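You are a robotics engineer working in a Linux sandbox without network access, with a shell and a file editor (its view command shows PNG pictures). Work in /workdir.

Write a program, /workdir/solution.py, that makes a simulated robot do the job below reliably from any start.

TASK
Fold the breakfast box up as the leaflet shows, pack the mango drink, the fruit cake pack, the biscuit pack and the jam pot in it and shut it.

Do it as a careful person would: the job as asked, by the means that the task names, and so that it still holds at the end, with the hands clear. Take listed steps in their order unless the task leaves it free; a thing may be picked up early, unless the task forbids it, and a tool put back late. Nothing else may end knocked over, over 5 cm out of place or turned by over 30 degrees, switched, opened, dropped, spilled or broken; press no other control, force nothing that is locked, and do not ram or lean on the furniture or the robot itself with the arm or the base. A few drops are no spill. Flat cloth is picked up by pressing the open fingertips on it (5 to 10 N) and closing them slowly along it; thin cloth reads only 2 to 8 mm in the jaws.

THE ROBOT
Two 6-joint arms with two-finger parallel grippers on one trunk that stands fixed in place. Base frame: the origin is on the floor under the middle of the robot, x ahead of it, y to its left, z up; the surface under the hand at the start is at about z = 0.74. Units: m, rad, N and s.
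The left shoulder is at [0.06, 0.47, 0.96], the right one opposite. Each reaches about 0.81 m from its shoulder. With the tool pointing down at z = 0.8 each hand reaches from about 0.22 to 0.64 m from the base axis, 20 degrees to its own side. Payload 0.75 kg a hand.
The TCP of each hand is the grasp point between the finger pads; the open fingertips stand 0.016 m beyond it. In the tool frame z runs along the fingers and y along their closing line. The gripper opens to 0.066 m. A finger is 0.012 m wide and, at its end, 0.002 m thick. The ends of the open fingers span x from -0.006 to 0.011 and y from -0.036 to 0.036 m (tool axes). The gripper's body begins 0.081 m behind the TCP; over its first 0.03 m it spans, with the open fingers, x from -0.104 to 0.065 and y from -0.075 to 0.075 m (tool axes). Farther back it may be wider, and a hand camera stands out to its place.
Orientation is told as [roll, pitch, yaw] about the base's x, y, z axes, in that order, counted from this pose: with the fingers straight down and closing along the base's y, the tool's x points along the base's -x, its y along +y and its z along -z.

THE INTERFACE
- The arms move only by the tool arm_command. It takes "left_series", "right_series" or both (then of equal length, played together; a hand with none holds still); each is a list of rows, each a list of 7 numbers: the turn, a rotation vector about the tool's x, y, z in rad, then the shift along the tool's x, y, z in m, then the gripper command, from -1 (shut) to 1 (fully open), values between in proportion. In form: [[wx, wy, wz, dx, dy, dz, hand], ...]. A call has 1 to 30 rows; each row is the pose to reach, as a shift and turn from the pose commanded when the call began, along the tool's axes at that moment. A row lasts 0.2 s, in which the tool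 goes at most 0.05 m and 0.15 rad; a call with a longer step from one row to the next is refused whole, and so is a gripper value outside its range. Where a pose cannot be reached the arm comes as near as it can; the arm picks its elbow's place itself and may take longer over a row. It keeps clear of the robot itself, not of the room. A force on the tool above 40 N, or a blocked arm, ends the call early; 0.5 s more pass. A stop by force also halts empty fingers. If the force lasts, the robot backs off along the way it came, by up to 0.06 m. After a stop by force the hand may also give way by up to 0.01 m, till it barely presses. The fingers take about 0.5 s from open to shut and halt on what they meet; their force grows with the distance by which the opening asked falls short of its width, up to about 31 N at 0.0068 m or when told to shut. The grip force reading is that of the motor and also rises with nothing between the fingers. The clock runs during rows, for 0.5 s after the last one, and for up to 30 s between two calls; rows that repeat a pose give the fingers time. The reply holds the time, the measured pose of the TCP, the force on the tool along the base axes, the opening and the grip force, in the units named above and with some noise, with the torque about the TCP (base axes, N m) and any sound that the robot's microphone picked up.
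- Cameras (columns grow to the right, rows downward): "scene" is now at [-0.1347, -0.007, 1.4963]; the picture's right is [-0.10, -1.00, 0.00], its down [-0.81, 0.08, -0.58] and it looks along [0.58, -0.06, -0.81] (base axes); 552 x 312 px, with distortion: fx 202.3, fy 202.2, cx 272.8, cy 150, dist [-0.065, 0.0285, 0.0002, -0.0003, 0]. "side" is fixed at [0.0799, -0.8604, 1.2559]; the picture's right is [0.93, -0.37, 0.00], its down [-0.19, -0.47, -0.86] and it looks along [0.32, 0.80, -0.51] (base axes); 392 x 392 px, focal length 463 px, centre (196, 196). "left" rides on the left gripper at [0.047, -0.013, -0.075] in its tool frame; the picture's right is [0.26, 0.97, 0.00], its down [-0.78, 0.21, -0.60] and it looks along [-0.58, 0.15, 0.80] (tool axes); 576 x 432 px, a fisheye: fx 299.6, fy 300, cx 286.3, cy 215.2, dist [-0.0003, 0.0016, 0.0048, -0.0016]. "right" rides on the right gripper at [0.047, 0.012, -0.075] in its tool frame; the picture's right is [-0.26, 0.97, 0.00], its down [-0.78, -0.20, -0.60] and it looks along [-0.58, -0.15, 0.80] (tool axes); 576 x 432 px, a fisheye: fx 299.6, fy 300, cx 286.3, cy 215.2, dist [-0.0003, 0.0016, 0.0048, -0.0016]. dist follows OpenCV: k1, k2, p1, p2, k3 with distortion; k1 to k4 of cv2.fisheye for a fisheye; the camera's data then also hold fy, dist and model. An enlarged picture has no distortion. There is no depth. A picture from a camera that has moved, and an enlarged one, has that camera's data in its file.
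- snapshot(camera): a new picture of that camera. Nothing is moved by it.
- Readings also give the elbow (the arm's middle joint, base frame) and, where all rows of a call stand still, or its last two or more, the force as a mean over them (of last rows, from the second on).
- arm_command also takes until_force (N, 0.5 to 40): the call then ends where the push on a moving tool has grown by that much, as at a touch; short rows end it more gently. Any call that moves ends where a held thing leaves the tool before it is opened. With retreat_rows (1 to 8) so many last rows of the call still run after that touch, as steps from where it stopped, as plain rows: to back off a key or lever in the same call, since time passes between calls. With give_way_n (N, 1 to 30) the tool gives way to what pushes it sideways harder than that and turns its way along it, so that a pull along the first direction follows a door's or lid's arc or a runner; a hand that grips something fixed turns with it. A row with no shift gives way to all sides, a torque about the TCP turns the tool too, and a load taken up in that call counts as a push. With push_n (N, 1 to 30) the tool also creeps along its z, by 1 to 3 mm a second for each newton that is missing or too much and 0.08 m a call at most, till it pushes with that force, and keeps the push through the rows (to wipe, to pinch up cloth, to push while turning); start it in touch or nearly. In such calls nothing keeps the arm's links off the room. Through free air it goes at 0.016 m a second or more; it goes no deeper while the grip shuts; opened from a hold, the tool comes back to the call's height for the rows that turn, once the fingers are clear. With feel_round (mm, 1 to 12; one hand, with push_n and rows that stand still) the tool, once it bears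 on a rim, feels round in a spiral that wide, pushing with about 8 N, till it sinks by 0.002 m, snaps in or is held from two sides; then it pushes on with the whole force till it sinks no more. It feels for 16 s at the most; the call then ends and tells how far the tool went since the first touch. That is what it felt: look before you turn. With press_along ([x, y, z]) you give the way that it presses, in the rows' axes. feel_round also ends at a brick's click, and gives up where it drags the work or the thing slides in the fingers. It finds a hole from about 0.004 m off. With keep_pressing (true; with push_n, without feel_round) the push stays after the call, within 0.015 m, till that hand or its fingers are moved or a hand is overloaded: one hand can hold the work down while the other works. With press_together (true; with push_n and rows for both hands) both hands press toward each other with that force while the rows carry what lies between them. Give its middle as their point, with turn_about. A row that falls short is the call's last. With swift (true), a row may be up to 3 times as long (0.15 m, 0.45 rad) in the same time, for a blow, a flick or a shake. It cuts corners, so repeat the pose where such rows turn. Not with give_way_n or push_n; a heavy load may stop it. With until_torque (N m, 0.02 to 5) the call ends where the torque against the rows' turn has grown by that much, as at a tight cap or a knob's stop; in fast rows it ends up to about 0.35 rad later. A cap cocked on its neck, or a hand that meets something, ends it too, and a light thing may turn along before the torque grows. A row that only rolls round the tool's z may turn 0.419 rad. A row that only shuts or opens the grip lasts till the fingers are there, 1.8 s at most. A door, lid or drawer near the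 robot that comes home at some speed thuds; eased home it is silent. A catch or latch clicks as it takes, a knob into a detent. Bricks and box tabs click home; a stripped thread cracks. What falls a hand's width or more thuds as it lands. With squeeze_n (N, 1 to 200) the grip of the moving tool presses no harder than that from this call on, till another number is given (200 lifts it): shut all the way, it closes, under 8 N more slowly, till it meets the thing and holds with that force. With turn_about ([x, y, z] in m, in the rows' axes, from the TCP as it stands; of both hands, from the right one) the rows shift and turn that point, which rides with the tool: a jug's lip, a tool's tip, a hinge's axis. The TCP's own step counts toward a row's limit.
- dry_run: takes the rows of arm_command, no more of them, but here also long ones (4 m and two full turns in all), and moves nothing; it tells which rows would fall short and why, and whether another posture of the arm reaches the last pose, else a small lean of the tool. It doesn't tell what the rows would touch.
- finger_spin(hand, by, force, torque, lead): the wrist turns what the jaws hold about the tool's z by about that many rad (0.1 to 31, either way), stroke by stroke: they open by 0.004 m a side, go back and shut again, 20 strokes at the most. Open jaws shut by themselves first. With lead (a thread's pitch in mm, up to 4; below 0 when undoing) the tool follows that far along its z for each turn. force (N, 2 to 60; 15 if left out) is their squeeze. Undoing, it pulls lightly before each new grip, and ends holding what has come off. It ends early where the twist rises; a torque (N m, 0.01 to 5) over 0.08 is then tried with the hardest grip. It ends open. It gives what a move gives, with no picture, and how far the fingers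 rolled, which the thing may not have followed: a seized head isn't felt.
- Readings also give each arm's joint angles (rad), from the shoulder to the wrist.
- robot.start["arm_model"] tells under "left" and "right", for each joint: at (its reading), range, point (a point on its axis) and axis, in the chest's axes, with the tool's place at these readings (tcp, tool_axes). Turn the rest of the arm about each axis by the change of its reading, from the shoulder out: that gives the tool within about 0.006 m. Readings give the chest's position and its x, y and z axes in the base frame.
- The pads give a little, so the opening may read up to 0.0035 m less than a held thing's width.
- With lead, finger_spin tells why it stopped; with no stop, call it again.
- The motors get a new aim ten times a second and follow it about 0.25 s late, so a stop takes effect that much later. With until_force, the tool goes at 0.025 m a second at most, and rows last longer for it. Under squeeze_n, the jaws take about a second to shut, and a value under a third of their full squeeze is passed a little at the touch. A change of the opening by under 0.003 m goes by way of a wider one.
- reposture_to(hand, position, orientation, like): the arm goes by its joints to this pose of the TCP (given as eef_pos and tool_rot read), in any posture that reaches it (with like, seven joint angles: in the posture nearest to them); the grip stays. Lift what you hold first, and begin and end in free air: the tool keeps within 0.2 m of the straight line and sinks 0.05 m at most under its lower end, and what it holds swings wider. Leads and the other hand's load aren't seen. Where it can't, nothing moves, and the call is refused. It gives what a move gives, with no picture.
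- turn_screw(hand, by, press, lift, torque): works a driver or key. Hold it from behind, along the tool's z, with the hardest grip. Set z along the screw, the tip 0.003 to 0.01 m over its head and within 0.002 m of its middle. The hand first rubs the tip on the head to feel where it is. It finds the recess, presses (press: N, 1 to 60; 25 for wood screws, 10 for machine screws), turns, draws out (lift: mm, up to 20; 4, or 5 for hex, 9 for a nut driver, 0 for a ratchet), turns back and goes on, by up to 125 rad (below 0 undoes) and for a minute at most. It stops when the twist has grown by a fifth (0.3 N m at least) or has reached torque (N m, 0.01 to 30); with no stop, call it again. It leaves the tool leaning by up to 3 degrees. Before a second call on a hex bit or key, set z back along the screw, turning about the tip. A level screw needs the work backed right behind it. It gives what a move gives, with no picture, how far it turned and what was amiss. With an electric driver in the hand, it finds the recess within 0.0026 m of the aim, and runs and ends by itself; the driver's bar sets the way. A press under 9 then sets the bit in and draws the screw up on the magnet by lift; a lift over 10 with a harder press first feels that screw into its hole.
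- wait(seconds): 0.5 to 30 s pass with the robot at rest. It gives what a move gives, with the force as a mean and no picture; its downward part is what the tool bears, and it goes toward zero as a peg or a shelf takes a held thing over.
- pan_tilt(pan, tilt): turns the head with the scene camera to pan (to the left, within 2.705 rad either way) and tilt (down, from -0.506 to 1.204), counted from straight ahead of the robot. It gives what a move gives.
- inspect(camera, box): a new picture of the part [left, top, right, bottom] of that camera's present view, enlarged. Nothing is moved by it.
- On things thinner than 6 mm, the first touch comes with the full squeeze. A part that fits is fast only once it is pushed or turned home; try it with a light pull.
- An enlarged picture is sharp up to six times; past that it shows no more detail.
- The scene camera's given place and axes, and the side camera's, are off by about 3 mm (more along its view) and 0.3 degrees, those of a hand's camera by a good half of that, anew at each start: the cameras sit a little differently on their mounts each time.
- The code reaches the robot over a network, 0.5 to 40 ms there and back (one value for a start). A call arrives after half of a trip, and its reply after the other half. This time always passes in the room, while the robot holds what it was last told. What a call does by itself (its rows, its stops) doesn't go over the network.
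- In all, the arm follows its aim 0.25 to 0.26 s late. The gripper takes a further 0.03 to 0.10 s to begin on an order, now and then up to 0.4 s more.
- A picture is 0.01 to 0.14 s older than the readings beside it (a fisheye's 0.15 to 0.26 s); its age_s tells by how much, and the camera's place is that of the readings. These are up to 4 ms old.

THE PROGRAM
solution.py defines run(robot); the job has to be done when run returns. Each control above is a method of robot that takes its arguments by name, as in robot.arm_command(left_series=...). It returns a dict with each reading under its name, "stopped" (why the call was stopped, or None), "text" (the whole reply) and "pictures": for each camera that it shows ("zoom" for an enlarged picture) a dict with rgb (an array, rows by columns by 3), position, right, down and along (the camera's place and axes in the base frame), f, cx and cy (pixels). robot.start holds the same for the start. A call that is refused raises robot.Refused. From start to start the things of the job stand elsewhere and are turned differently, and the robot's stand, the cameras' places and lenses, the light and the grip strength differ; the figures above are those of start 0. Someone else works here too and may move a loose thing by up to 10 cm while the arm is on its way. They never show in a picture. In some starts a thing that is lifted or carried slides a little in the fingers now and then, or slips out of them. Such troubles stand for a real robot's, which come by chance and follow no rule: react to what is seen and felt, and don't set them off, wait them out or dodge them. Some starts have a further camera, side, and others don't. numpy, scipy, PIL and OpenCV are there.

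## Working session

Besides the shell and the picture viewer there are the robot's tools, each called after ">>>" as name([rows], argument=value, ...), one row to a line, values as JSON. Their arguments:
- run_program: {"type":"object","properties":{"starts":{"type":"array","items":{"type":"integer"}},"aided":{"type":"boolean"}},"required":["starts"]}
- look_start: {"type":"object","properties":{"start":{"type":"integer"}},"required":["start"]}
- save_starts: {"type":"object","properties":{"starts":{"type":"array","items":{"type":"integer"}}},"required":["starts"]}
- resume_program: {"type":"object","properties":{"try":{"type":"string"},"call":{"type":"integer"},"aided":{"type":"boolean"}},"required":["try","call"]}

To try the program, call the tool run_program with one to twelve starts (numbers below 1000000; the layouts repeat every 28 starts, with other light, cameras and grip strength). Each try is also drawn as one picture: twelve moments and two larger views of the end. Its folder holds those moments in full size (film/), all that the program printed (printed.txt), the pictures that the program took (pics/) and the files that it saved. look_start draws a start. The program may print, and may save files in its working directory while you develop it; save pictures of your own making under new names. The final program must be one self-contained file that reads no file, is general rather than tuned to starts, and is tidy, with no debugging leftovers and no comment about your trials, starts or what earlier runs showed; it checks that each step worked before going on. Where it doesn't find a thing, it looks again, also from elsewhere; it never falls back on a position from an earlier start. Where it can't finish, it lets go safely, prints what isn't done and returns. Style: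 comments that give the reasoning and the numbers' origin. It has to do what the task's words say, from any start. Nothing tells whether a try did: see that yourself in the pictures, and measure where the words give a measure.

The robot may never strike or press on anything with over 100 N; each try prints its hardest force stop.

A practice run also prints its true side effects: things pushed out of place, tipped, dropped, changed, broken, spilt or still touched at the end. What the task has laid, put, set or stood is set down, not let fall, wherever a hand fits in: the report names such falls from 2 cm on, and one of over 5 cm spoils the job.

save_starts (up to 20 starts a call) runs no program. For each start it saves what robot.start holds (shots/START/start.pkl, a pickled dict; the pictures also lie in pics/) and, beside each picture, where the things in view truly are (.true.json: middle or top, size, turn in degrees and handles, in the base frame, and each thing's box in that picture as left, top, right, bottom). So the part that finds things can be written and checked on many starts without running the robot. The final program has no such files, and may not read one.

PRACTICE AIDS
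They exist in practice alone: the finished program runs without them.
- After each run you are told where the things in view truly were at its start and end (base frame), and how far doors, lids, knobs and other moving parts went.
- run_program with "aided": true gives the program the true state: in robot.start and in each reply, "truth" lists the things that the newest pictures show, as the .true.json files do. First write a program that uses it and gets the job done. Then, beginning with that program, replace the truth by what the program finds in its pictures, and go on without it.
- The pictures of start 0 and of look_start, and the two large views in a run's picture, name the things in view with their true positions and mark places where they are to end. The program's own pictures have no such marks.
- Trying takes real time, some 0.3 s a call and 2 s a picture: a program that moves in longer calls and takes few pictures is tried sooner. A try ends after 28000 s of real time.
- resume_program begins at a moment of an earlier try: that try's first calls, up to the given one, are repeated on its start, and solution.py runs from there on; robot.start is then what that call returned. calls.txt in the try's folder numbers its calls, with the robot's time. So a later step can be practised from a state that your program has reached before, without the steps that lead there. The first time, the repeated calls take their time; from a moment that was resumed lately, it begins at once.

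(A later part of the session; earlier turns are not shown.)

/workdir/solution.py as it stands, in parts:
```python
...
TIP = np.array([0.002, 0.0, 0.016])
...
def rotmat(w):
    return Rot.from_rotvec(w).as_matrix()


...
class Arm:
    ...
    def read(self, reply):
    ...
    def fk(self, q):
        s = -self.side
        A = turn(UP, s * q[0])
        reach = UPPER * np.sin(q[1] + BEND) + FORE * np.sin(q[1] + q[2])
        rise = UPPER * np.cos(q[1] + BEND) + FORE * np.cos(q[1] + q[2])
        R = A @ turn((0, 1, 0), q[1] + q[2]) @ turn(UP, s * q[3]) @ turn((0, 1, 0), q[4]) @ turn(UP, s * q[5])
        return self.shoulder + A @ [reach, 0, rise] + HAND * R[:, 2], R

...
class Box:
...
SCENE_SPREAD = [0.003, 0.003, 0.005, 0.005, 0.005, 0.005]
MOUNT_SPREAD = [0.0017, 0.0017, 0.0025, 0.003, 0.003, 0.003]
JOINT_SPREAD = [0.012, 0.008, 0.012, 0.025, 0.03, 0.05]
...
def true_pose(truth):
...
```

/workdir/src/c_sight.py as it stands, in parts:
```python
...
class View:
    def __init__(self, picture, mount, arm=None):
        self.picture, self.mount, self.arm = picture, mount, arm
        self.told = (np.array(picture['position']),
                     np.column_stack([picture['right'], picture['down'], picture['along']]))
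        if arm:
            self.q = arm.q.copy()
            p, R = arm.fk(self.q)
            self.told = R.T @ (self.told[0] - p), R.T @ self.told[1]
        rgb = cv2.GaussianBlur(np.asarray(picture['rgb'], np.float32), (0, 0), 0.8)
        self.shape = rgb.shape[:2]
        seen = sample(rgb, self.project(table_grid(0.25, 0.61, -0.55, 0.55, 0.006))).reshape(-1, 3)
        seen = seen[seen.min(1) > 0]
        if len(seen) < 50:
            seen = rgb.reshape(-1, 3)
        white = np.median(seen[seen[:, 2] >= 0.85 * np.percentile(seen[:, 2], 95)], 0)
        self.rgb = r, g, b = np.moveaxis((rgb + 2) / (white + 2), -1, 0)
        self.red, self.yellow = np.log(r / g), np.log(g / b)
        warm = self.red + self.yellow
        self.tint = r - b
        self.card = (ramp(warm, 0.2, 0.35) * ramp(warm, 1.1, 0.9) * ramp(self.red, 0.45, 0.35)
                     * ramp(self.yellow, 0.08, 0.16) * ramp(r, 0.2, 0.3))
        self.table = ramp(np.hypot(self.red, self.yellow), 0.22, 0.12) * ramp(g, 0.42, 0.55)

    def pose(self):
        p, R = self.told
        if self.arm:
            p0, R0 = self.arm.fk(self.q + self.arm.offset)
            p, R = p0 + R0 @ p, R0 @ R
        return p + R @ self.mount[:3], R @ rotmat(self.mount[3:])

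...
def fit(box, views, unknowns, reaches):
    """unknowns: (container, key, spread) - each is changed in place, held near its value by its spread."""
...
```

```bash
cd /workdir && cat mk.sh last.sh dev/harness.py dev/ex.py dev/e9.py dev/e7_walk.py dev/fake.py dev/sheet.py dev/piv.py; ls runs; ls runs/021_start2
```

```text
#!/bin/bash
cd /workdir; cat src/*.py dev/harness.py dev/ex.py "$@" > solution.py
#!/bin/bash
p=$(ls -d /workdir/runs/* | tail -1 | cut -c1-17); for d in $p*; do echo $d; sed 's/  */ /g' $d/dev.txt | cut -c1-${2:-220} | tail -${1:-100}; done

# ---- development harness ----
import pickle, traceback, os
np.set_printoptions(precision=4, suppress=True, linewidth=220)
TRUE={'front':'front wall','top':'wall top','inner':'inner wall','back':'back wall','lid':'lid','flap':'lid flap','sideR':'right side','sideL':'left side','earBR':'right back ear','earBL':'left back ear','earFR':'right front ear','earFL':'left front ear','wingR':'right lid wing','wingL':'left lid wing'}
class Logged:
    def __init__(s,robot):
        s._r=robot; s.first=s.start=robot.start; s.Refused=robot.Refused; s.log=[]; s.T={}; s.seen=set(); s.note(robot.start); s.keys=None; s.extra=None
    def note(s,r):
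        if r.get('truth'):
            s.seen={t['name'] for t in r['truth']}
            for t in r['truth']: s.T[t['name']]=t
    def ang(s,*names): return ' '.join(f"{n}={s.T['breakfast box '+TRUE[n]]['now']}"+('' if 'breakfast box '+TRUE[n] in s.seen else '?') for n in (names or TRUE) if 'breakfast box '+TRUE[n] in s.T and (names or abs(s.T['breakfast box '+TRUE[n]]['now'])>0.9))
    def box(s): t=s.T['breakfast box']; return t['centre'],t['yaw'],t['tilt']
    def __getattr__(s,n):
        if n.startswith('__'): raise AttributeError(n)
        f=getattr(s._r,n)
        def g(**a):
            r=f(**a); s.note(r); s.log.append((n,a,r,s.extra() if s.extra else None))
            odd={k:v for k,v in r.items() if k not in s.start and 'joints allow' not in k and 'mean force' not in k and k not in('truth','stops so far')}
            if (odd or r.get('stopped')) and n not in('inspect','snapshot','dry_run'): print('   !!',len(s.log),n,r.get('stopped'),odd)
            return r
        return g
def run(robot):
    global LG
    import sys
    import types
    m=sys.modules['sol']=types.ModuleType('sol')
    for k,v in list(globals().items()):
        if isinstance(v,(type,types.FunctionType)) and getattr(v,'__module__','')==Arm.__init__.__module__: v.__module__='sol'; setattr(m,k,v)
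    keep=sys.stdout; sys.stdout=open('dev.txt','w',buffering=1)
    LG=Logged(robot)
    try: experiment(LG)
    except Exception: print(traceback.format_exc())
    finally:
        sys.stdout=keep
        pickle.dump((LG.first,LG.log),open('log.pkl','wb'))


def true_pose(truth):
    T={t['name']:t for t in truth}; b=T['breakfast box']; A=[0j]; Bp=[complex(*b['centre'][:2])]
    for k,c in (('front',-91.5j),('back',91.5j),('sideR',96.5),('sideL',-96.5)):
        if 'breakfast box '+TRUE[k] in T: A.append(c); Bp.append(complex(*T['breakfast box '+TRUE[k]]['pivot'][:2]))
    if all(abs(T.get('breakfast box '+n,{'now':9})['now'])<2 for n in('lid','back wall')):
        for k,c in (('lid',142.7j),('flap',315.6j),('wingR',92+229.4j),('wingL',-92+229.4j)):
            if 'breakfast box '+TRUE[k] in T: A.append(c); Bp.append(complex(*T['breakfast box '+TRUE[k]]['pivot'][:2]))
    A=np.array(A)/1000; Bp=np.array(Bp)
    z=np.sum((Bp-Bp.mean())*np.conj(A-A.mean()))+.003*np.exp(1j*np.radians(b['yaw'])); z/=abs(z); c=Bp.mean()-z*A.mean()
    return c.real,c.imag,float(np.angle(z))
def err(j):
    if 'breakfast box' not in LG.T: return ''
    d=j.box.pose-true_pose([LG.T[n] for n in LG.seen|{'breakfast box'}]); d[2]=(d[2]+np.pi)%(2*np.pi)-np.pi
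    return 'err'+str(np.round(d*[1000,1000,57.3],1))+(f" tilt {LG.box()[2]}" if LG.box()[2] else '')
def show(j,arm=None,tag='',spot=(0,0,0)):
    print(tag,len(LG.log),j.reply['time_s'],*((arm.name[0],np.round(j.where(arm,spot),1),'F',np.round(arm.force@j.box.axes()),round(arm.opening*1000,1)) if arm else ()),LG.ang(),err(j))
def mark(j,tag):
    """a moment to resume from"""
    pickle.dump(({k:v for k,v in j.__dict__.items() if k!='robot'},LG.T,len(LG.log)),open(tag+'.pkl','wb')); print('MARK',tag,len(LG.log),j.reply['time_s'],LG.ang(),err(j))
def restore(cls,robot,src,tag):
    d,T,n=pickle.load(open(f'/workdir/runs/{src}/{tag}.pkl','rb')); j=cls.__new__(cls); j.__dict__.update(d); j.robot=robot
    robot.T={**T,**robot.T}; robot.log=[None]*n
    if type(robot._r).__name__=='Fake': robot._r.fake(j)
    return j
def experiment(robot):
    j=Bench(robot); j.find_blank(); print(err(j)); j.calibrate(); print(err(j),[np.round(a.offset*1000) for a in j.arms],[np.round(m*1000,1) for m in j.mounts.values()])
    mark(j,'cal')
    for pose in ((.40,.2,.80,90,0,0),(.38,.15,.80,180,0,0),(.5,.2,.80,90,20,15)):
        j.move({a:[j.free(a,*pose)] for a in j.arms},hold=2)
        for a in j.arms:
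            v=j.hand_view(a); p=j.box.pose.copy(); q=fit(j.box,[v],j.box_unknowns(),(12,8,5)); print(' heldout',a.name[0],q[0],round(q[1],2),np.round((j.box.pose-p)*[1000,1000,57.3],1),end=''); j.box.pose[:]=p
        print()
    for a,y in ((j.fore,-80),(j.rear,260)):
        for h,l in ((0,0),(np.sign(y)*90,np.sign(y)*8)):
            R=hand(h,0,l); j.move({a:[j.at((0,y,z),R) for z in (40,12,5,2,-2)]}); print(' touch',np.round(j.where(a),1),a.force[2],end=''); j.move({a:[j.raised(a,50)]})
        j.park(a)
    print()
    for s in (1,-1):
        area=(.2,.68,*sorted((.12*s,.68*s))); v=j.head_view(table_grid(*area,.02).reshape(-1,3))
        for it in j.items[::s][:2]:
            c,p,size=it.sightings(v,area)[0]; e=LG.T[it.name]; a=j.arms[s<0]
            print(it.name[:4],round(c,1),np.round((np.array(p[:2])-e['centre'][:2])*1000,1),round((np.degrees(p[2])-e['yaw']+90)%180-90),size,end=' | ')
            j.move({a:[j.free(a,p[0]-.02,abs(p[1]),.84)]},hold=2); f=it.sightings(j.hand_view(a),(p[0]-.15,p[0]+.15,p[1]-.15,p[1]+.15)); e=LG.T[it.name]
            for c,p,size in f[:2]: print(round(c,1),np.round((np.array(p[:2])-e['centre'][:2])*1000,1),round((np.degrees(p[2])-e['yaw']+90)%180-90),size,end='; ')
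            print()
def experiment(robot):
    b=Ex(robot); L,Rr=b.arms; W=b.W
    b.move({a:[(np.array([.36,.2*a.side,.88]),turn(UP,-a.side*1.2)@DOWN,.066)] for a in b.arms})
    Rh=tool_axes([0.2,0.55,-1],np.array([-1,0.3,0]))
    b.move({Rr:[(W(-20,50,30),Rh,0),(W(-20,50,10),Rh,0),(W(-20,50,3),Rh,0),(W(-20,50,3),Rh,0,-UP*24)]})
    b.pose(); B=b.B; r=np.radians
    e=-B[:,0]; R0=tool_axes(-UP,e); t=R0[:,0]; K=np.array([.005,-.033,0])
    def F(x,z,lean=7,pitch=-3,yaw=12,f=0):
        R=turn(UP,r(yaw)*np.cross(t,e)[2])@turn(np.cross(e,UP),r(lean))@turn(np.cross(t,UP),r(pitch))@R0
        return (W(x,-35,z)-R@K,R,.066,e*f)
    def show(*t): p=B.T@(L.tip+L.R@K-b.c)*1000; print(*t,len(robot.log),np.round(p,1),L.force,robot.ang(),robot.box()[0][0],robot.box()[2])
    def pic(): b.snap('left'); b.zoom('left',L.tip+L.R@K,60)
    b.move({L:[F(154,30),F(154,8),F(154,3),F(154,-1)]}); show('down')
    b.move({L:[F(144,0),F(144,0,f=7),F(144,1,f=7)]},step=.005); show('in'); pic()
    b.move({L:[F(144,4,pitch=8,f=7)]}); show('p8')
    b.move({L:[F(144,7,pitch=20,f=7)]}); show('p20'); pic()
    b.move({L:[F(144,7,pitch=20,yaw=-6,f=7)]}); show('yaw'); pic()
    b.move({L:[F(144,7,lean=22,pitch=20,yaw=-6,f=7)]}); show('lean'); pic()
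    for z in (11,15,20,25,30,35):
        b.move({L:[F(94+np.sqrt(50**2-z*z),z,22,20,-6,7)]},step=.003); show(z)
    b.move({L:[F(160,10,22,20,-6)]},step=.005); show('rel')
    Rl=R0
    def F(x,z): return (W(x,-45,z),Rl,0)
    K=K*0
    b.move({L:[F(150,60)[:2]+(.066,),F(156,60),F(156,3)]})
    b.move({L:[F(140,5),F(125,15)]},step=.006); show(125)
    for x in (110,95,80,65):
        b.move({L:[F(125,20),F(x,30)]},step=.012); show(x)
        b.move({L:[F(125,20),F(150,5)]}); show('rel')
    b.call('wait',seconds=10); show('wait')
"""fake.py start [run call]: runs solution.py against a robot that simply goes where it is told (reach / step checks only)."""
import sys,os,pickle,json,glob,numpy as np
sys.path.insert(0,'/workdir')
import solution as S
from scipy.spatial.transform import Rotation as Rot
n=int(sys.argv[1])
class Fake:
    class Refused(Exception): pass
    def __init__(s):
        st=pickle.load(open(f'/workdir/shots/{n%28}/start.pkl','rb')); s.pics=st['pictures']
        T={}
        for f in glob.glob(f'/workdir/shots/{n%28}/pics/*.true.json'):
            t=json.load(open(f))
            for x in (t if isinstance(t,list) else t['things']): T[x['name']]=x
        st['truth']=list(T.values()); s.cmd={a:S.Arm(a,st).cmd for a in('left','right')}
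        if len(sys.argv)>3:
            _,log=pickle.load(open(f'/workdir/runs/{sys.argv[2]}/log.pkl','rb')); e=log[int(sys.argv[3])-1]; st=dict(e[2]); s.cmd={a:x['cmd'] for a,x in zip(('left','right'),e[3])}
        s.start=st; s.r=dict(st); s.r['pictures']={}; s.n=0
    def fake(s,j):
        s.cmd={a.name:a.cmd for a in j.arms}; s.r=dict(j.reply)
    def put(s,a,p,R):
        s.cmd[a]=(p,R); s.r[a+'_eef_pos']=list(p); s.r[a+'_tool_rot']=list(Rot.from_matrix(R@S.DOWN).as_euler('xyz'))
    def arm_command(s,**k):
        for a in('left','right'):
            rows=k.get(a+'_series')
            if rows is None: continue
            assert len(rows)<=30; last=np.zeros(7); p,R=s.cmd[a]
            for r in map(np.array,rows):
                if np.linalg.norm(r[3:6]-last[3:6])>.05 or np.linalg.norm(S.rotvec(S.rotmat(last[:3]).T@S.rotmat(r[:3])))>.15: raise s.Refused(f'step {last} {r}')
                last=r
            s.put(a,p+R@r[3:6],R@S.rotmat(r[:3])); s.r[a+'_finger_gap']=(r[6]+1)*.033; T=len(rows)*.2+.5
        s.r['time_s']=round(s.r['time_s']+T,1); return dict(s.r)
    def reposture_to(s,hand,position,orientation,like=None):
        s.put(hand,np.array(position),Rot.from_euler('xyz',orientation).as_matrix()@S.DOWN); return dict(s.r)
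    def snapshot(s,camera): return dict(pictures={camera:s.pics[camera]})
    def inspect(s,camera,box): return dict(pictures={'zoom':s.pics[camera]})
    def wait(s,**k): return dict(s.r)
    pan_tilt=wait
S.fit=lambda *a:(999,.1)
f=Fake(); d=f'/tmp/fake_start{n}'; os.makedirs(d,exist_ok=True); os.chdir(d); S.run(f)
t=open('dev.txt').read().splitlines()
bad=[l for l in t if 'cannot' in l or 'Error' in l or 'Refused' in l or l.startswith('  File')]
print(n,'sim time',f.r['time_s'],'lines',len(t),*[b[:200] for b in bad],sep=' | ')
import sys,glob,cv2,numpy as np,os
# sheet.py run pattern cols width [first last]
d=sorted(glob.glob('/workdir/runs/'+sys.argv[1]+'*'))[-1]; fs=sorted(f for p in sys.argv[2].split(',') for f in glob.glob(d+'/pics/*'+p+'*.png')); cols=int(sys.argv[3]); w=int(sys.argv[4])
if len(sys.argv)>5: fs=[f for f in fs if int(sys.argv[5])<=int(os.path.basename(f)[:3])<=int(sys.argv[6])]
ims=[cv2.imread(f) for f in fs]; h=min(int(w*i.shape[0]/i.shape[1]) for i in ims); h=max(h,int(np.median([w*i.shape[0]/i.shape[1] for i in ims])*.9)) if h<np.median([w*i.shape[0]/i.shape[1] for i in ims])-2 else h
S=np.zeros((h*-(-len(fs)//cols),w*cols,3),np.uint8)
for k,(f,i) in enumerate(zip(fs,ims)):
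    s=min(w/i.shape[1],h/i.shape[0]); i=cv2.resize(i,None,fx=s,fy=s,interpolation=cv2.INTER_AREA)[:h,:w].copy(); cv2.putText(i,os.path.basename(f)[:3],(3,15),0,.5,(0,0,255),1)
    S[k//cols*h:k//cols*h+i.shape[0],k%cols*w:k%cols*w+i.shape[1]]=i
cv2.imwrite('/workdir/pics/g.png',S)
import json,glob,numpy as np,collections
def truth(s):
    T={}
    for f in glob.glob(f'shots/{s}/pics/*.true.json'):
        for e in json.load(open(f))['things']: T[e['name']]=e
    return T
if __name__=='__main__':
  acc=collections.defaultdict(list)
  for s in range(28):
    T=truth(s); c=np.array(T['breakfast box']['centre'])
    a=np.radians(T['breakfast box']['yaw'])
    if 'breakfast box lid flap' in T:
        d=np.array(T['breakfast box lid flap']['centre'])-c; a=np.arctan2(d[1],d[0])-np.pi/2
    R=np.array([[np.cos(a),-np.sin(a),0],[np.sin(a),np.cos(a),0],[0,0,1]])
    for n,e in T.items():
        if 'pivot' in e: acc[n].append(np.r_[(np.array(e['pivot'])-c)@R*1000,(np.array(e['centre'])-c)@R*1000,e['now']])
  for n,v in acc.items(): print(n[14:],len(v),np.round(np.mean(v,0),1),np.ptp(np.array(v)[:,-1]))
003_start4
004_start4
005_start4
006_start4
007_start4
008_start20
008_start4
008_start7
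009_start7
010_start7
011_start35
011_start63
011_start7
012_start35
012_start63
012_start7
013_start7
014_start35
014_start7
015_start7
016_start7
017_start7
018_start7
019_start7
020_start15
020_start2
020_start7
021_start2
cal.pkl
calls.txt
dev.txt
film
film.png
log.pkl
pics
printed.txt
solution.py
```

View /workdir/start0/pics/000_scene.png

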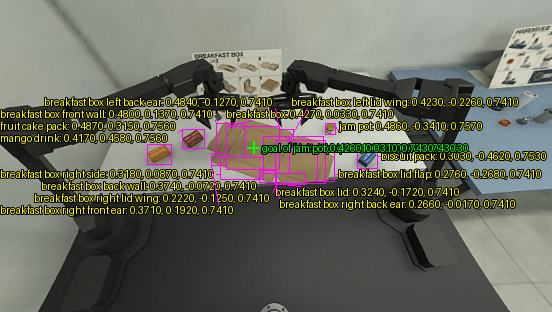

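```bash
cd /workdir && cat runs/021_start2/dev.txt | cut -c1-400; python3 dev/sheet.py 021 '' 4 320 1 21; ls runs/021_start2/pics | head -50
```

```text
err[-5.9 -1.7  0. ]
calibrated 1338 0.22 [0.13, 0.3, 0.18, 0.18, 0.33, 0.82, 0.17, 0.4, 0.22, 0.23, 0.24, 0.15]
err[10.4 -4.6  0.1] [array([ -2.,  -6.,  -5.,  33., -42.,  90.]), array([-21.,   2.,  -1.,  33., -34.,  33.])] [array([ 0.1, -3.6,  7.5, 10.1,  2.2,  1.3]), array([-0.4,  0.5,  2.8, -0.6, -1.7, -1.6]), array([-0.4, -1.2,  1.4, -2.5, -1.5, -0.9])]
MARK cal 21 20.3  err[10.4 -4.6  0.1]
 heldout l 99 0.41 [0.5 2.3 0.1] heldout r 145 0.18 [-0.7  0.3 -0.1]
 heldout l 82 0.46 [0.7 0.4 0.4] heldout r 59 0.21 [-0.5  0.  -0. ]
 heldout l 99 0.37 [-0.9 -0.  -0.1] heldout r 164 0.22 [0.8 0.5 0. ]
 touch [  1.8 -79.5   2.6] 8.5 touch [  0.6 -81.6   3.4] 10.1 touch [ -0.4 258.6   5. ] 16.2 touch [ -2.6 258.8   5.9] 18.6
mang 2.8 [ 9.4 -7.8] -1 (84, 46, 33) | 3.1 [13.4 -4. ] 0 (84, 46, 33); 5.7 [ 7.9 -5.7] 0 (84, 33, 46); 
frui 2.2 [ 9.5 -7.2] -1 (80, 50, 32) | 2.3 [12.7 -5.8] 1 (80, 50, 32); 6.1 [ 5.2 -6.9] -2 (80, 32, 50); 
jam  1.8 [ 8.3 -2.4] -87 (43, 43, 35) | 1.7 [ 8.8 -4.2] 34 (43, 43, 35); 5.1 [25.8 -7.2] 76 (35, 43, 43); 
bisc 2.5 [10.9 -1.1] -1 (75, 45, 26) | 3.0 [ 6.7 -1.7] 0 (75, 45, 26); 4.3 [ 1.3 -0.5] -1 (75, 26, 45); 
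000_left.json
000_left.png
000_right.json
000_right.png
000_scene.json
000_scene.png
000_side.json
000_side.png
005_scene.json
005_scene.png
006_zoom.json
006_zoom.png
008_left.json
008_left.png
009_right.json
009_right.png
012_left.json
012_left.png
013_right.json
013_right.png
015_left.json
015_left.png
016_right.json
016_right.png
019_left.json
019_left.png
020_right.json
020_right.png
022_left.json
022_left.png
023_right.json
023_right.png
024_zoom.json
024_zoom.png
028_left.json
028_left.png
029_right.json
029_right.png
032_left.json
032_left.png
033_right.json
033_right.png
035_left.json
035_left.png
036_right.json
036_right.png
052_zoom.json
052_zoom.png
055_left.json
055_left.png
```

View /workdir/pics/g.png

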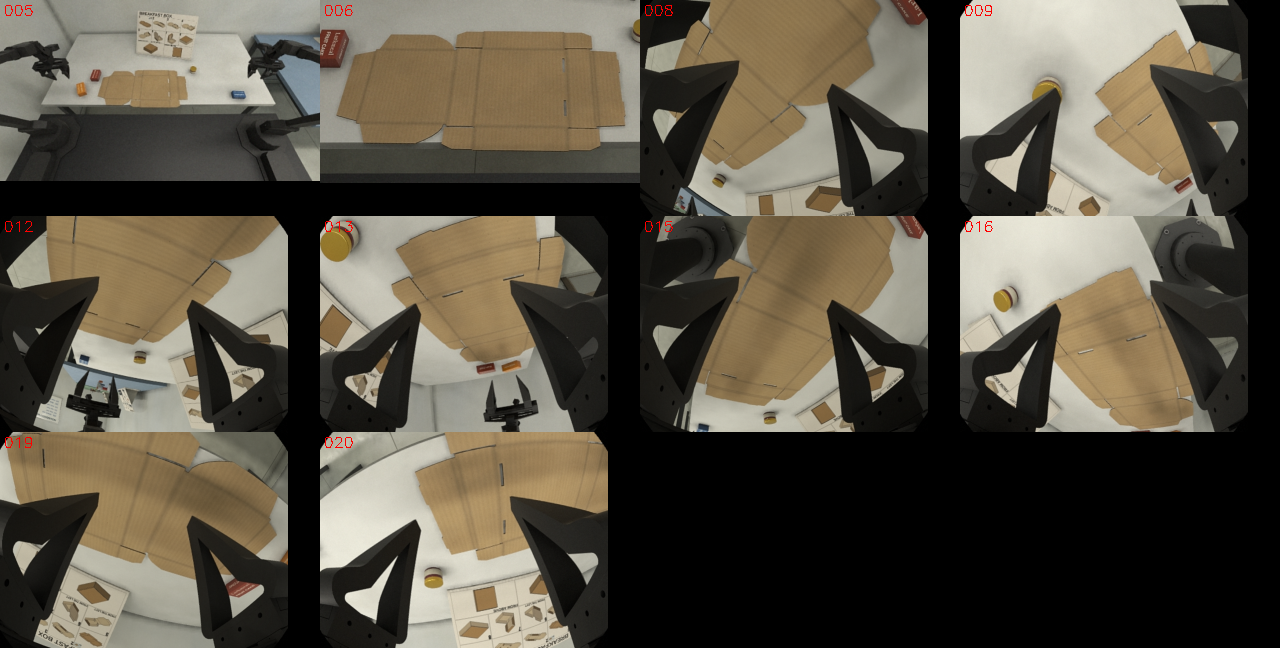

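```bash
cd /workdir && cat > dev/t4.py <<'E'
import sys,pickle,time,glob; sys.path.insert(0,'/workdir')
import solution as S, numpy as np
sys.modules['sol']=S
from solution import *
for run in sys.argv[1:]:
  first,log=pickle.load(open(glob.glob(f'runs/{run}')[0]+'/log.pkl','rb'))
  for play in (0,.5,1,2):
    arms={n:Arm(n,first) for n in('left','right')}; mounts={n:np.zeros(6) for n in('scene','left','right')}; views=[]; T=None
    for n,a,r,_ in log[:36]:
        if 'left_eef_pos' in r:
            for x in arms.values(): x.read(r)
        if n=='inspect': views.append(View(r['pictures']['zoom'],mounts['scene'])); T=T or true_pose(r['truth'])
        if n=='snapshot' and a['camera']!='scene': c=a['camera']; views.append(View(r['pictures'][c],mounts[c],arms[c]))
    cal,held=views[:12],views[12:18]
    box=Box(); box.pose[:]=T; box.mirror=-1 if np.cos(T[2])>0 else 1
    bu=[(box.pose,k,s) for k,s in enumerate((.03,.03,.15))]
    fit(box,cal[:1],bu,(20,8,4))
    U=bu+[(mounts['scene'],k,s) for k,s in enumerate(SCENE_SPREAD)]
    for x in arms.values(): U+=[(x.offset,k,s) for k,s in enumerate(JOINT_SPREAD)]+[(mounts[x.name],k,s) for k,s in enumerate(MOUNT_SPREAD)]
    if play:
        for v in cal[1:-1]: U+=[(v.play,k,s*play) for k,s in enumerate([.0007]*3+[.002]*3)]
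    t=time.time(); q=fit(box,cal,U,(45,45,30,20,12,8,6,5,5)); t=time.time()-t
    print(run,play,q[0],round(q[1],2),round(t,1),'box',np.round((box.pose-T)*[1000,1000,57.3],1),[np.round(x.offset*1000) for x in arms.values()],np.round(mounts['scene']*1000))
    out=[]
    for v in held:
        p0,R0=v.pose(); p,R=v.arm.fk(v.q+v.arm.offset); tip=R0.T@(p+R@TIP-p0)
        fit(box,[v],[(v.play,k,s) for k,s in enumerate([.005]*3+[.02]*3)],(12,8,5,5)); p1,R1=v.pose(); out.append(np.round((p1+R1@tip-p0-R0@tip)*1000,1))
    print('   ',*out)
E
python3 - <<'E'
import re
s=open('/workdir/src/c_sight.py').read()
s=s.replace("""self.picture, self.mount, self.arm = picture, mount, arm
""","""self.picture, self.mount, self.arm = picture, mount, arm
        self.play = np.zeros(6)
""").replace("""        return p + R @ self.mount[:3], R @ rotmat(self.mount[3:])""","""        error = self.mount + self.play
        return p + R @ error[:3], R @ rotmat(error[3:])""")
open('/workdir/src/c_sight.py','w').write(s)
E
./mk.sh dev/e9.py; python3 dev/t4.py 021_start2
```

```text
021_start2 0 1338 0.22 2.1 box [10.2 -4.6  0. ] [array([ -2.,  -6.,  -5.,  33., -42.,  90.]), array([-21.,   2.,  -1.,  33., -34.,  33.])] [ 0. -4.  8. 10.  2.  1.]
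    [ 0.9 -0.7  0.5] [-0.2 -0.4  0. ] [ 1.4  0.1 -0. ] [ 0.4 -0.3 -0.3] [ 1.1  1.3 -0.1] [-1.3 -0.4  0.1]
021_start2 0.5 1398 0.2 4.2 box [ 9.8 -4.8  0.1] [array([ -2.,  -6.,  -2.,  34., -44.,  90.]), array([-20.,   1.,   1.,  32., -35.,  33.])] [ 0. -3.  7. 10.  2.  0.]
    [ 0.7 -0.3  0.6] [-0.1 -0.4 -0.1] [ 0.8 -0.3  0.2] [ 0.5 -0.3 -0.5] [ 0.5  1.8 -0.1] [-1.3 -0.4  0.1]
021_start2 1 1417 0.17 2.8 box [ 9.3 -4.8  0.2] [array([ -3.,  -5.,  -1.,  37., -46.,  88.]), array([-19.,   1.,   3.,  32., -37.,  33.])] [ 0. -3.  7. 10.  2. -1.]
    [ 0.3 -0.8  0.6] [-0.  -0.5 -0.1] [ 0.6 -0.7  0.2] [ 0.6 -0.4 -0.6] [-0.3  1.3 -0.2] [-1.4 -0.5  0.2]
021_start2 2 1423 0.15 3.4 box [ 8.5 -4.2  0.2] [array([ -5.,  -4.,   0.,  39., -46.,  85.]), array([-17.,   1.,   4.,  31., -38.,  34.])] [ 0. -3.  6.  9.  1. -1.]
    [-0.2 -1.3  0.6] [ 0.  -0.5 -0.1] [ 0.4 -0.8  0.2] [ 0.6 -0.5 -0.6] [-1.2  0.9 -0.5] [-1.4 -0.6  0.3]
```

```bash
cd /workdir && sed -e 's/for play in (0,.5,1,2)/for play in (1,)/' -e 's/    U=bu+/    box.pose[:]=T; U=[]+/' dev/t4.py > dev/t5.py && cat >> dev/t5.py <<'E'
    print([np.round(m*1000,1) for m in mounts.values()])
    for v in cal[1:-1]: print(np.round(v.play*1000,1))
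    print(first['chest position'],log[20][2].get('chest position'),log[17][2].get('chest position'))
E
python3 dev/t5.py 021_start2
```

```text
021_start2 1 1350 0.28 3.1 box [0. 0. 0.] [array([  5., -19.,  25.,  35., -51.,  94.]), array([ -2.,  -1.,  10.,  35., -38.,  49.])] [-1.  0.  2.  6. -1.  2.]
    [-0.8  0.3 -0.6] [-1.5  0.3 -0.5] [ 0.8  1.2 -1.2] [-0.9 -0.4 -0.3] [-3.1  4.5 -2.2] [-4.2 -2.3 -0.7]
[array([-1.5,  0.4,  2.1,  5.8, -0.8,  1.6]), array([ 0.2,  1. , -0.3, -2.7, -3.4, -3. ]), array([ 0.2, -0.9, -0.6, -3.4, -1.2, -0.8])]
[-0.2 -1.4  0.1  3.6 -0.3  0.3]
[-0.1 -1.1 -0.3  1.3  0.7 -0.3]
[ 0.1  0.3 -0.5 -0.7  0.4  0. ]
[-0.3  0.3 -0.2 -1.8 -1.  -0.5]
[-0.3  0.6 -0.2 -3.6 -1.3 -1.6]
[0.5 0.4 0.5 0.2 0.1 0.1]
[-0.   0.6  0.2 -0.4 -1.5 -0.5]
[ 0.5 -0.1 -0.2 -0.3  1.   0.7]
[ 0.5  0.1  0.4 -0.1  1.2  0.4]
[-0.6  0.4  0.2 -0.8 -1.3 -0.4]
[0.0001, -0.0, 0.9601] None [0.0001, -0.0, 0.9601]
```

```bash
cd /workdir && for r in 017_start7 018_start7 019_start7; do sed -n '/^def experiment/,$p' runs/$r/solution.py; sed 's/  */ /g' runs/$r/dev.txt | cut -c1-170 | head -24; done
```

```text
def experiment(robot):
    b=Ex(robot,'016_start7',33); L,Rr=b.arms; W=b.W; B=b.B
    Rl=tool_axes(-UP,-B[:,0])
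    def F(x,z): return (W(x,-45,z),Rl,0)
    def show(*t): p=B.T@(L.tip-b.c)*1000; print(*t,len(robot.log),np.round(p,1),L.force,robot.ang(),robot.box()[0][0],robot.box()[2])
    b.move({L:[F(125,20),F(70,30)]},step=.012); show('h'); b.call('wait',seconds=15); show('held')
    b.move({L:[F(125,20),F(150,8)]},step=.015); show('rel')
    for x,z in ((62,26),(60,18),(58,10),(58,4)):
        b.move({L:[F(125,20),F(85,32),F(x,z)]},step=.012); show(x,z); b.zoom('side',W(80,0,20),70)
        b.move({L:[F(85,32),F(125,20),F(150,8)]},step=.015); show('rel')
    b.call('wait',seconds=20); show('wait')
h 34 [ 75.4 -42.8 31.6] [-9.9 5.8 2.8] sideR=127.6 0.468 0
held 35 [ 72.4 -42.8 31.3] [-4.2 1.2 3. ] sideR=131.8 0.468 0
rel 36 [148.3 -45.3 9.1] [ 4.9 -6.5 -4. ] sideR=78.1 0.468 0
62 26 37 [ 70.2 -42.6 28.1] [-13.9 7.4 7.2] sideR=137.0 earBR=-3.2 earFR=-3.2 0.468 0
rel 39 [149.8 -44.8 9.2] [ 4.2 -5.8 -3.8] sideR=79.1 0.468 0
60 18 40 [ 72. -42. 23.4] [-19. 11.4 12.2] sideR=140.5 earBR=-9.3 earFR=-9.4 0.468 0
rel 42 [150. -44.3 9.1] [ 4.2 -6.5 -2.8] sideR=80.6 0.468 0
58 10 43 [ 72.1 -41.7 20.1] [-24.6 17.4 21.3] sideR=143.6 earBR=-16.1 earFR=-16.1 0.469 0
rel 45 [148.4 -45. 9.2] [ 4.5 -5.9 -2.8] sideR=82.1 earBR=-7.4 earFR=-7.3 0.469 0
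 !! 46 arm_command stopped in row 11 (left hand): the force on the tool passed its limit at 40 N (the readings are from after the stop); the commanded pose is now the mea
58 4 46 [ 70.5 -39.6 19.5] [ 0.3 -0.8 7.2] sideR=144.8 earBR=-25.2 earFR=-25.3 0.471 0
 !! 48 arm_command None {'stops so far': '1, the hardest at 40 N'}
rel 48 [164.3 -39.3 30. ] [ 4.8 -5.8 -2.8] sideR=83.3 earBR=-8.2 earFR=-8.2 0.471 0
 !! 49 wait None {'stops so far': '1, the hardest at 40 N'}
wait 49 [165.1 -38.9 32.7] [ 1.2 -2.3 -1.5] sideR=83.3 earBR=-8.2 earFR=-8.2 0.471 0
def experiment(robot):
    import time
    b=Ex(robot,'016_start7',27); L,Rr=b.arms; W=b.W; B=b.B
    Rl=tool_axes(-UP,-B[:,0])
    def F(x,z): return (W(x,-45,z),Rl,0)
    def show(*t): p=B.T@(L.tip-b.c)*1000; print(*t,b.reply['time_s'],int(time.time())%1000,np.round(p,1),L.force,robot.ang())
    for x,t in ((84,0),(84,2),(84,4),(84,8),(84,16),(84,30),(70,0),(70,4),(70,8),(70,30)):
        b.move({L:[F(125,25),F(x,30)]},step=.015)
        if t: b.call('wait',seconds=t)
        show(x,t)
        b.move({L:[F(125,25),F(145,15)]},step=.015); show('   rel')
    b.move({Rr:[(Rr.aim[0]+UP*.03,Rr.aim[1],0)]})
    b.call('wait',seconds=30); show('wait');b.call('wait',seconds=30); show('wait')
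 !! 28 arm_command stopped in row 6 (left hand): the force on the tool passed its limit at 40 N (the readings are from after the stop); the commanded pose is now the meas
84 0 30.6 989 [117.4 -42.4 32.1] [ 0.3 -2.8 1.1] sideR=74.7
 !! 29 arm_command None {'stops so far': '1, the hardest at 40 N'}
 rel 32.2 991 [180.6 -41.6 28.8] [ 4.4 -6.1 -2.4] sideR=46.6
 !! 30 arm_command None {'stops so far': '1, the hardest at 40 N'}
 !! 31 wait None {'stops so far': '1, the hardest at 40 N'}
84 2 36.3 998 [119.8 -41.2 41.7] [-4.7 4.5 0.6] sideR=46.6
 !! 32 arm_command None {'stops so far': '1, the hardest at 40 N'}
 rel 37.8 0 [180.1 -41.6 27.8] [ 3.8 -5.9 -3.3] sideR=43.7
 !! 33 arm_command None {'stops so far': '1, the hardest at 40 N'}
 !! 34 wait None {'stops so far': '1, the hardest at 40 N'}
84 4 43.9 8 [119.5 -41.1 41.1] [-3.2 4. 1. ] sideR=43.7
 !! 35 arm_command None {'stops so far': '1, the hardest at 40 N'}
 rel 45.5 11 [179.6 -42. 28.6] [ 3.8 -7.2 -2.3] sideR=41.7
 !! 36 arm_command None {'stops so far': '1, the hardest at 40 N'}
 !! 37 wait None {'stops so far': '1, the hardest at 40 N'}
84 8 55.6 23 [118.8 -40.7 41.4] [-3. 2.6 1.5] sideR=41.7
 !! 38 arm_command None {'stops so far': '1, the hardest at 40 N'}
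 rel 57.1 26 [179.5 -41. 28.3] [ 3.7 -6.1 -2.7] sideR=40.3
 !! 39 arm_command None {'stops so far': '1, the hardest at 40 N'}
 !! 40 wait None {'stops so far': '1, the hardest at 40 N'}
84 16 75.2 48 [118.8 -41. 41.1] [-2.8 1.8 0.9] sideR=40.3
 !! 41 arm_command None {'stops so far': '1, the hardest at 40 N'}
 rel 76.8 51 [180.1 -41.2 28.2] [ 4.2 -6.9 -2.6] sideR=40.3
def experiment(robot):
    import time
    b=Ex(robot,'016_start7',22); L,Rr=b.arms; W=b.W; B=b.B; r=np.radians
    e=-B[:,0]; R0=tool_axes(-UP,e); t=R0[:,0]; K=np.array([0,-.033,0])
    def F(a,d,lean,pitch=0,yaw=0):
        R=turn(np.cross(e,UP),r(lean))@turn(np.cross(t,UP),r(pitch))@R0; a=r(a)
        return (W(96.5+50*np.cos(a)+1.5*np.sin(a),-40,1.5+50*np.sin(a)-1.5*np.cos(a))+R[:,2]*d/1000-R@K,R,.066)
    def G(a,rad=40): a=r(a); return (W(96.5+rad*np.cos(a)+1.5*np.sin(a),-40,1.5+rad*np.sin(a)-1.5*np.cos(a))-R0@K,R0,.066)
    def show(*t): p=B.T@(L.tip+L.R@K-b.c)*1000; print(*t,b.reply['time_s'],int(time.time())%1000,np.round(p,1),L.force,robot.ang())
    b.move({L:[F(45,4,22,15),F(55,8,20,10),F(70,10,15,0),G(90)]},step=.01)
    for x,t in ((100,0),(100,2),(100,4),(100,8),(100,16),(100,30),(130,0),(130,2),(130,4),(130,8),(130,30)):
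        b.move({L:[G(90),G(x)]},step=.015)
        if t: b.call('wait',seconds=t)
        show(x,t)
        b.move({L:[G(90),G(90,30),G(20,50)]},step=.025); show('   rel')
    b.call('wait',seconds=30); show('wait')
100 0 23.5 370 [ 96.7 -37. 42.8] [-9.4 4.9 2.7] sideR=89.9
 rel 24.9 373 [143.1 -40. 18. ] [ 4.9 -6.5 -2.7] sideR=43.3
100 2 29.0 380 [ 96.2 -39. 39.3] [-9.1 5.5 -0.8] sideR=90.3
 rel 30.4 383 [143.3 -39.6 17.6] [ 5. -6.7 -2.6] sideR=49.2
100 4 36.4 394 [ 96.4 -39.7 39.2] [-8.7 5.5 0.5] sideR=90.1
 rel 37.9 397 [143.4 -40. 17.7] [ 6.5 -6.4 -2.9] sideR=51.4
100 8 48.0 414 [ 94.9 -39.9 39.3] [-7.3 4.7 1.3] sideR=92.1
 rel 49.4 417 [143.1 -39.4 18.5] [ 5.3 -5.8 -2.4] sideR=53.1
100 16 67.5 446 [ 94.3 -39.3 39. ] [-5.5 3.1 2.5] sideR=93.2
 rel 68.8 449 [142.9 -39.4 17. ] [ 4.8 -5.6 -3.2] sideR=54.0
100 30 100.9 500 [ 93.9 -39.7 39.2] [-4.7 1.8 1.9] sideR=93.4
 rel 102.3 504 [143.4 -40.5 18.1] [ 5.1 -6.3 -2.6] sideR=54.2
130 0 104.0 507 [ 77.7 -38.6 33. ] [-10.9 6.5 2.6] sideR=121.2
 rel 105.6 510 [142.4 -40.5 18.2] [ 5.2 -6.2 -3.4] sideR=59.8
130 2 109.9 519 [ 75.7 -38.9 32.3] [-9.7 6.6 1.8] sideR=124.4
 rel 111.4 522 [142.4 -39.8 18.6] [ 5.5 -6.8 -2.7] sideR=68.8
130 4 117.7 533 [ 75. -38.9 33. ] [-8.5 5.5 2.8] sideR=124.7
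 rel 119.3 536 [142.9 -40.4 17.2] [ 4.8 -5.6 -3.9] sideR=72.7
130 8 129.6 554 [ 75.3 -38.6 32.4] [-7.1 3.8 2.5] sideR=125.0
 rel 131.2 557 [142.6 -40.1 17.7] [ 5.1 -5.8 -2.4] sideR=73.5
130 30 163.4 611 [ 74.6 -38.5 32.3] [-5.5 1.7 3.5] sideR=126.0
 rel 165.0 615 [142.6 -39.8 17.8] [ 5.2 -5.9 -2. ] sideR=74.6
wait 195.6 662 [143.5 -38.4 22.1] [ 1.1 -2. -1.5] sideR=74.6
```

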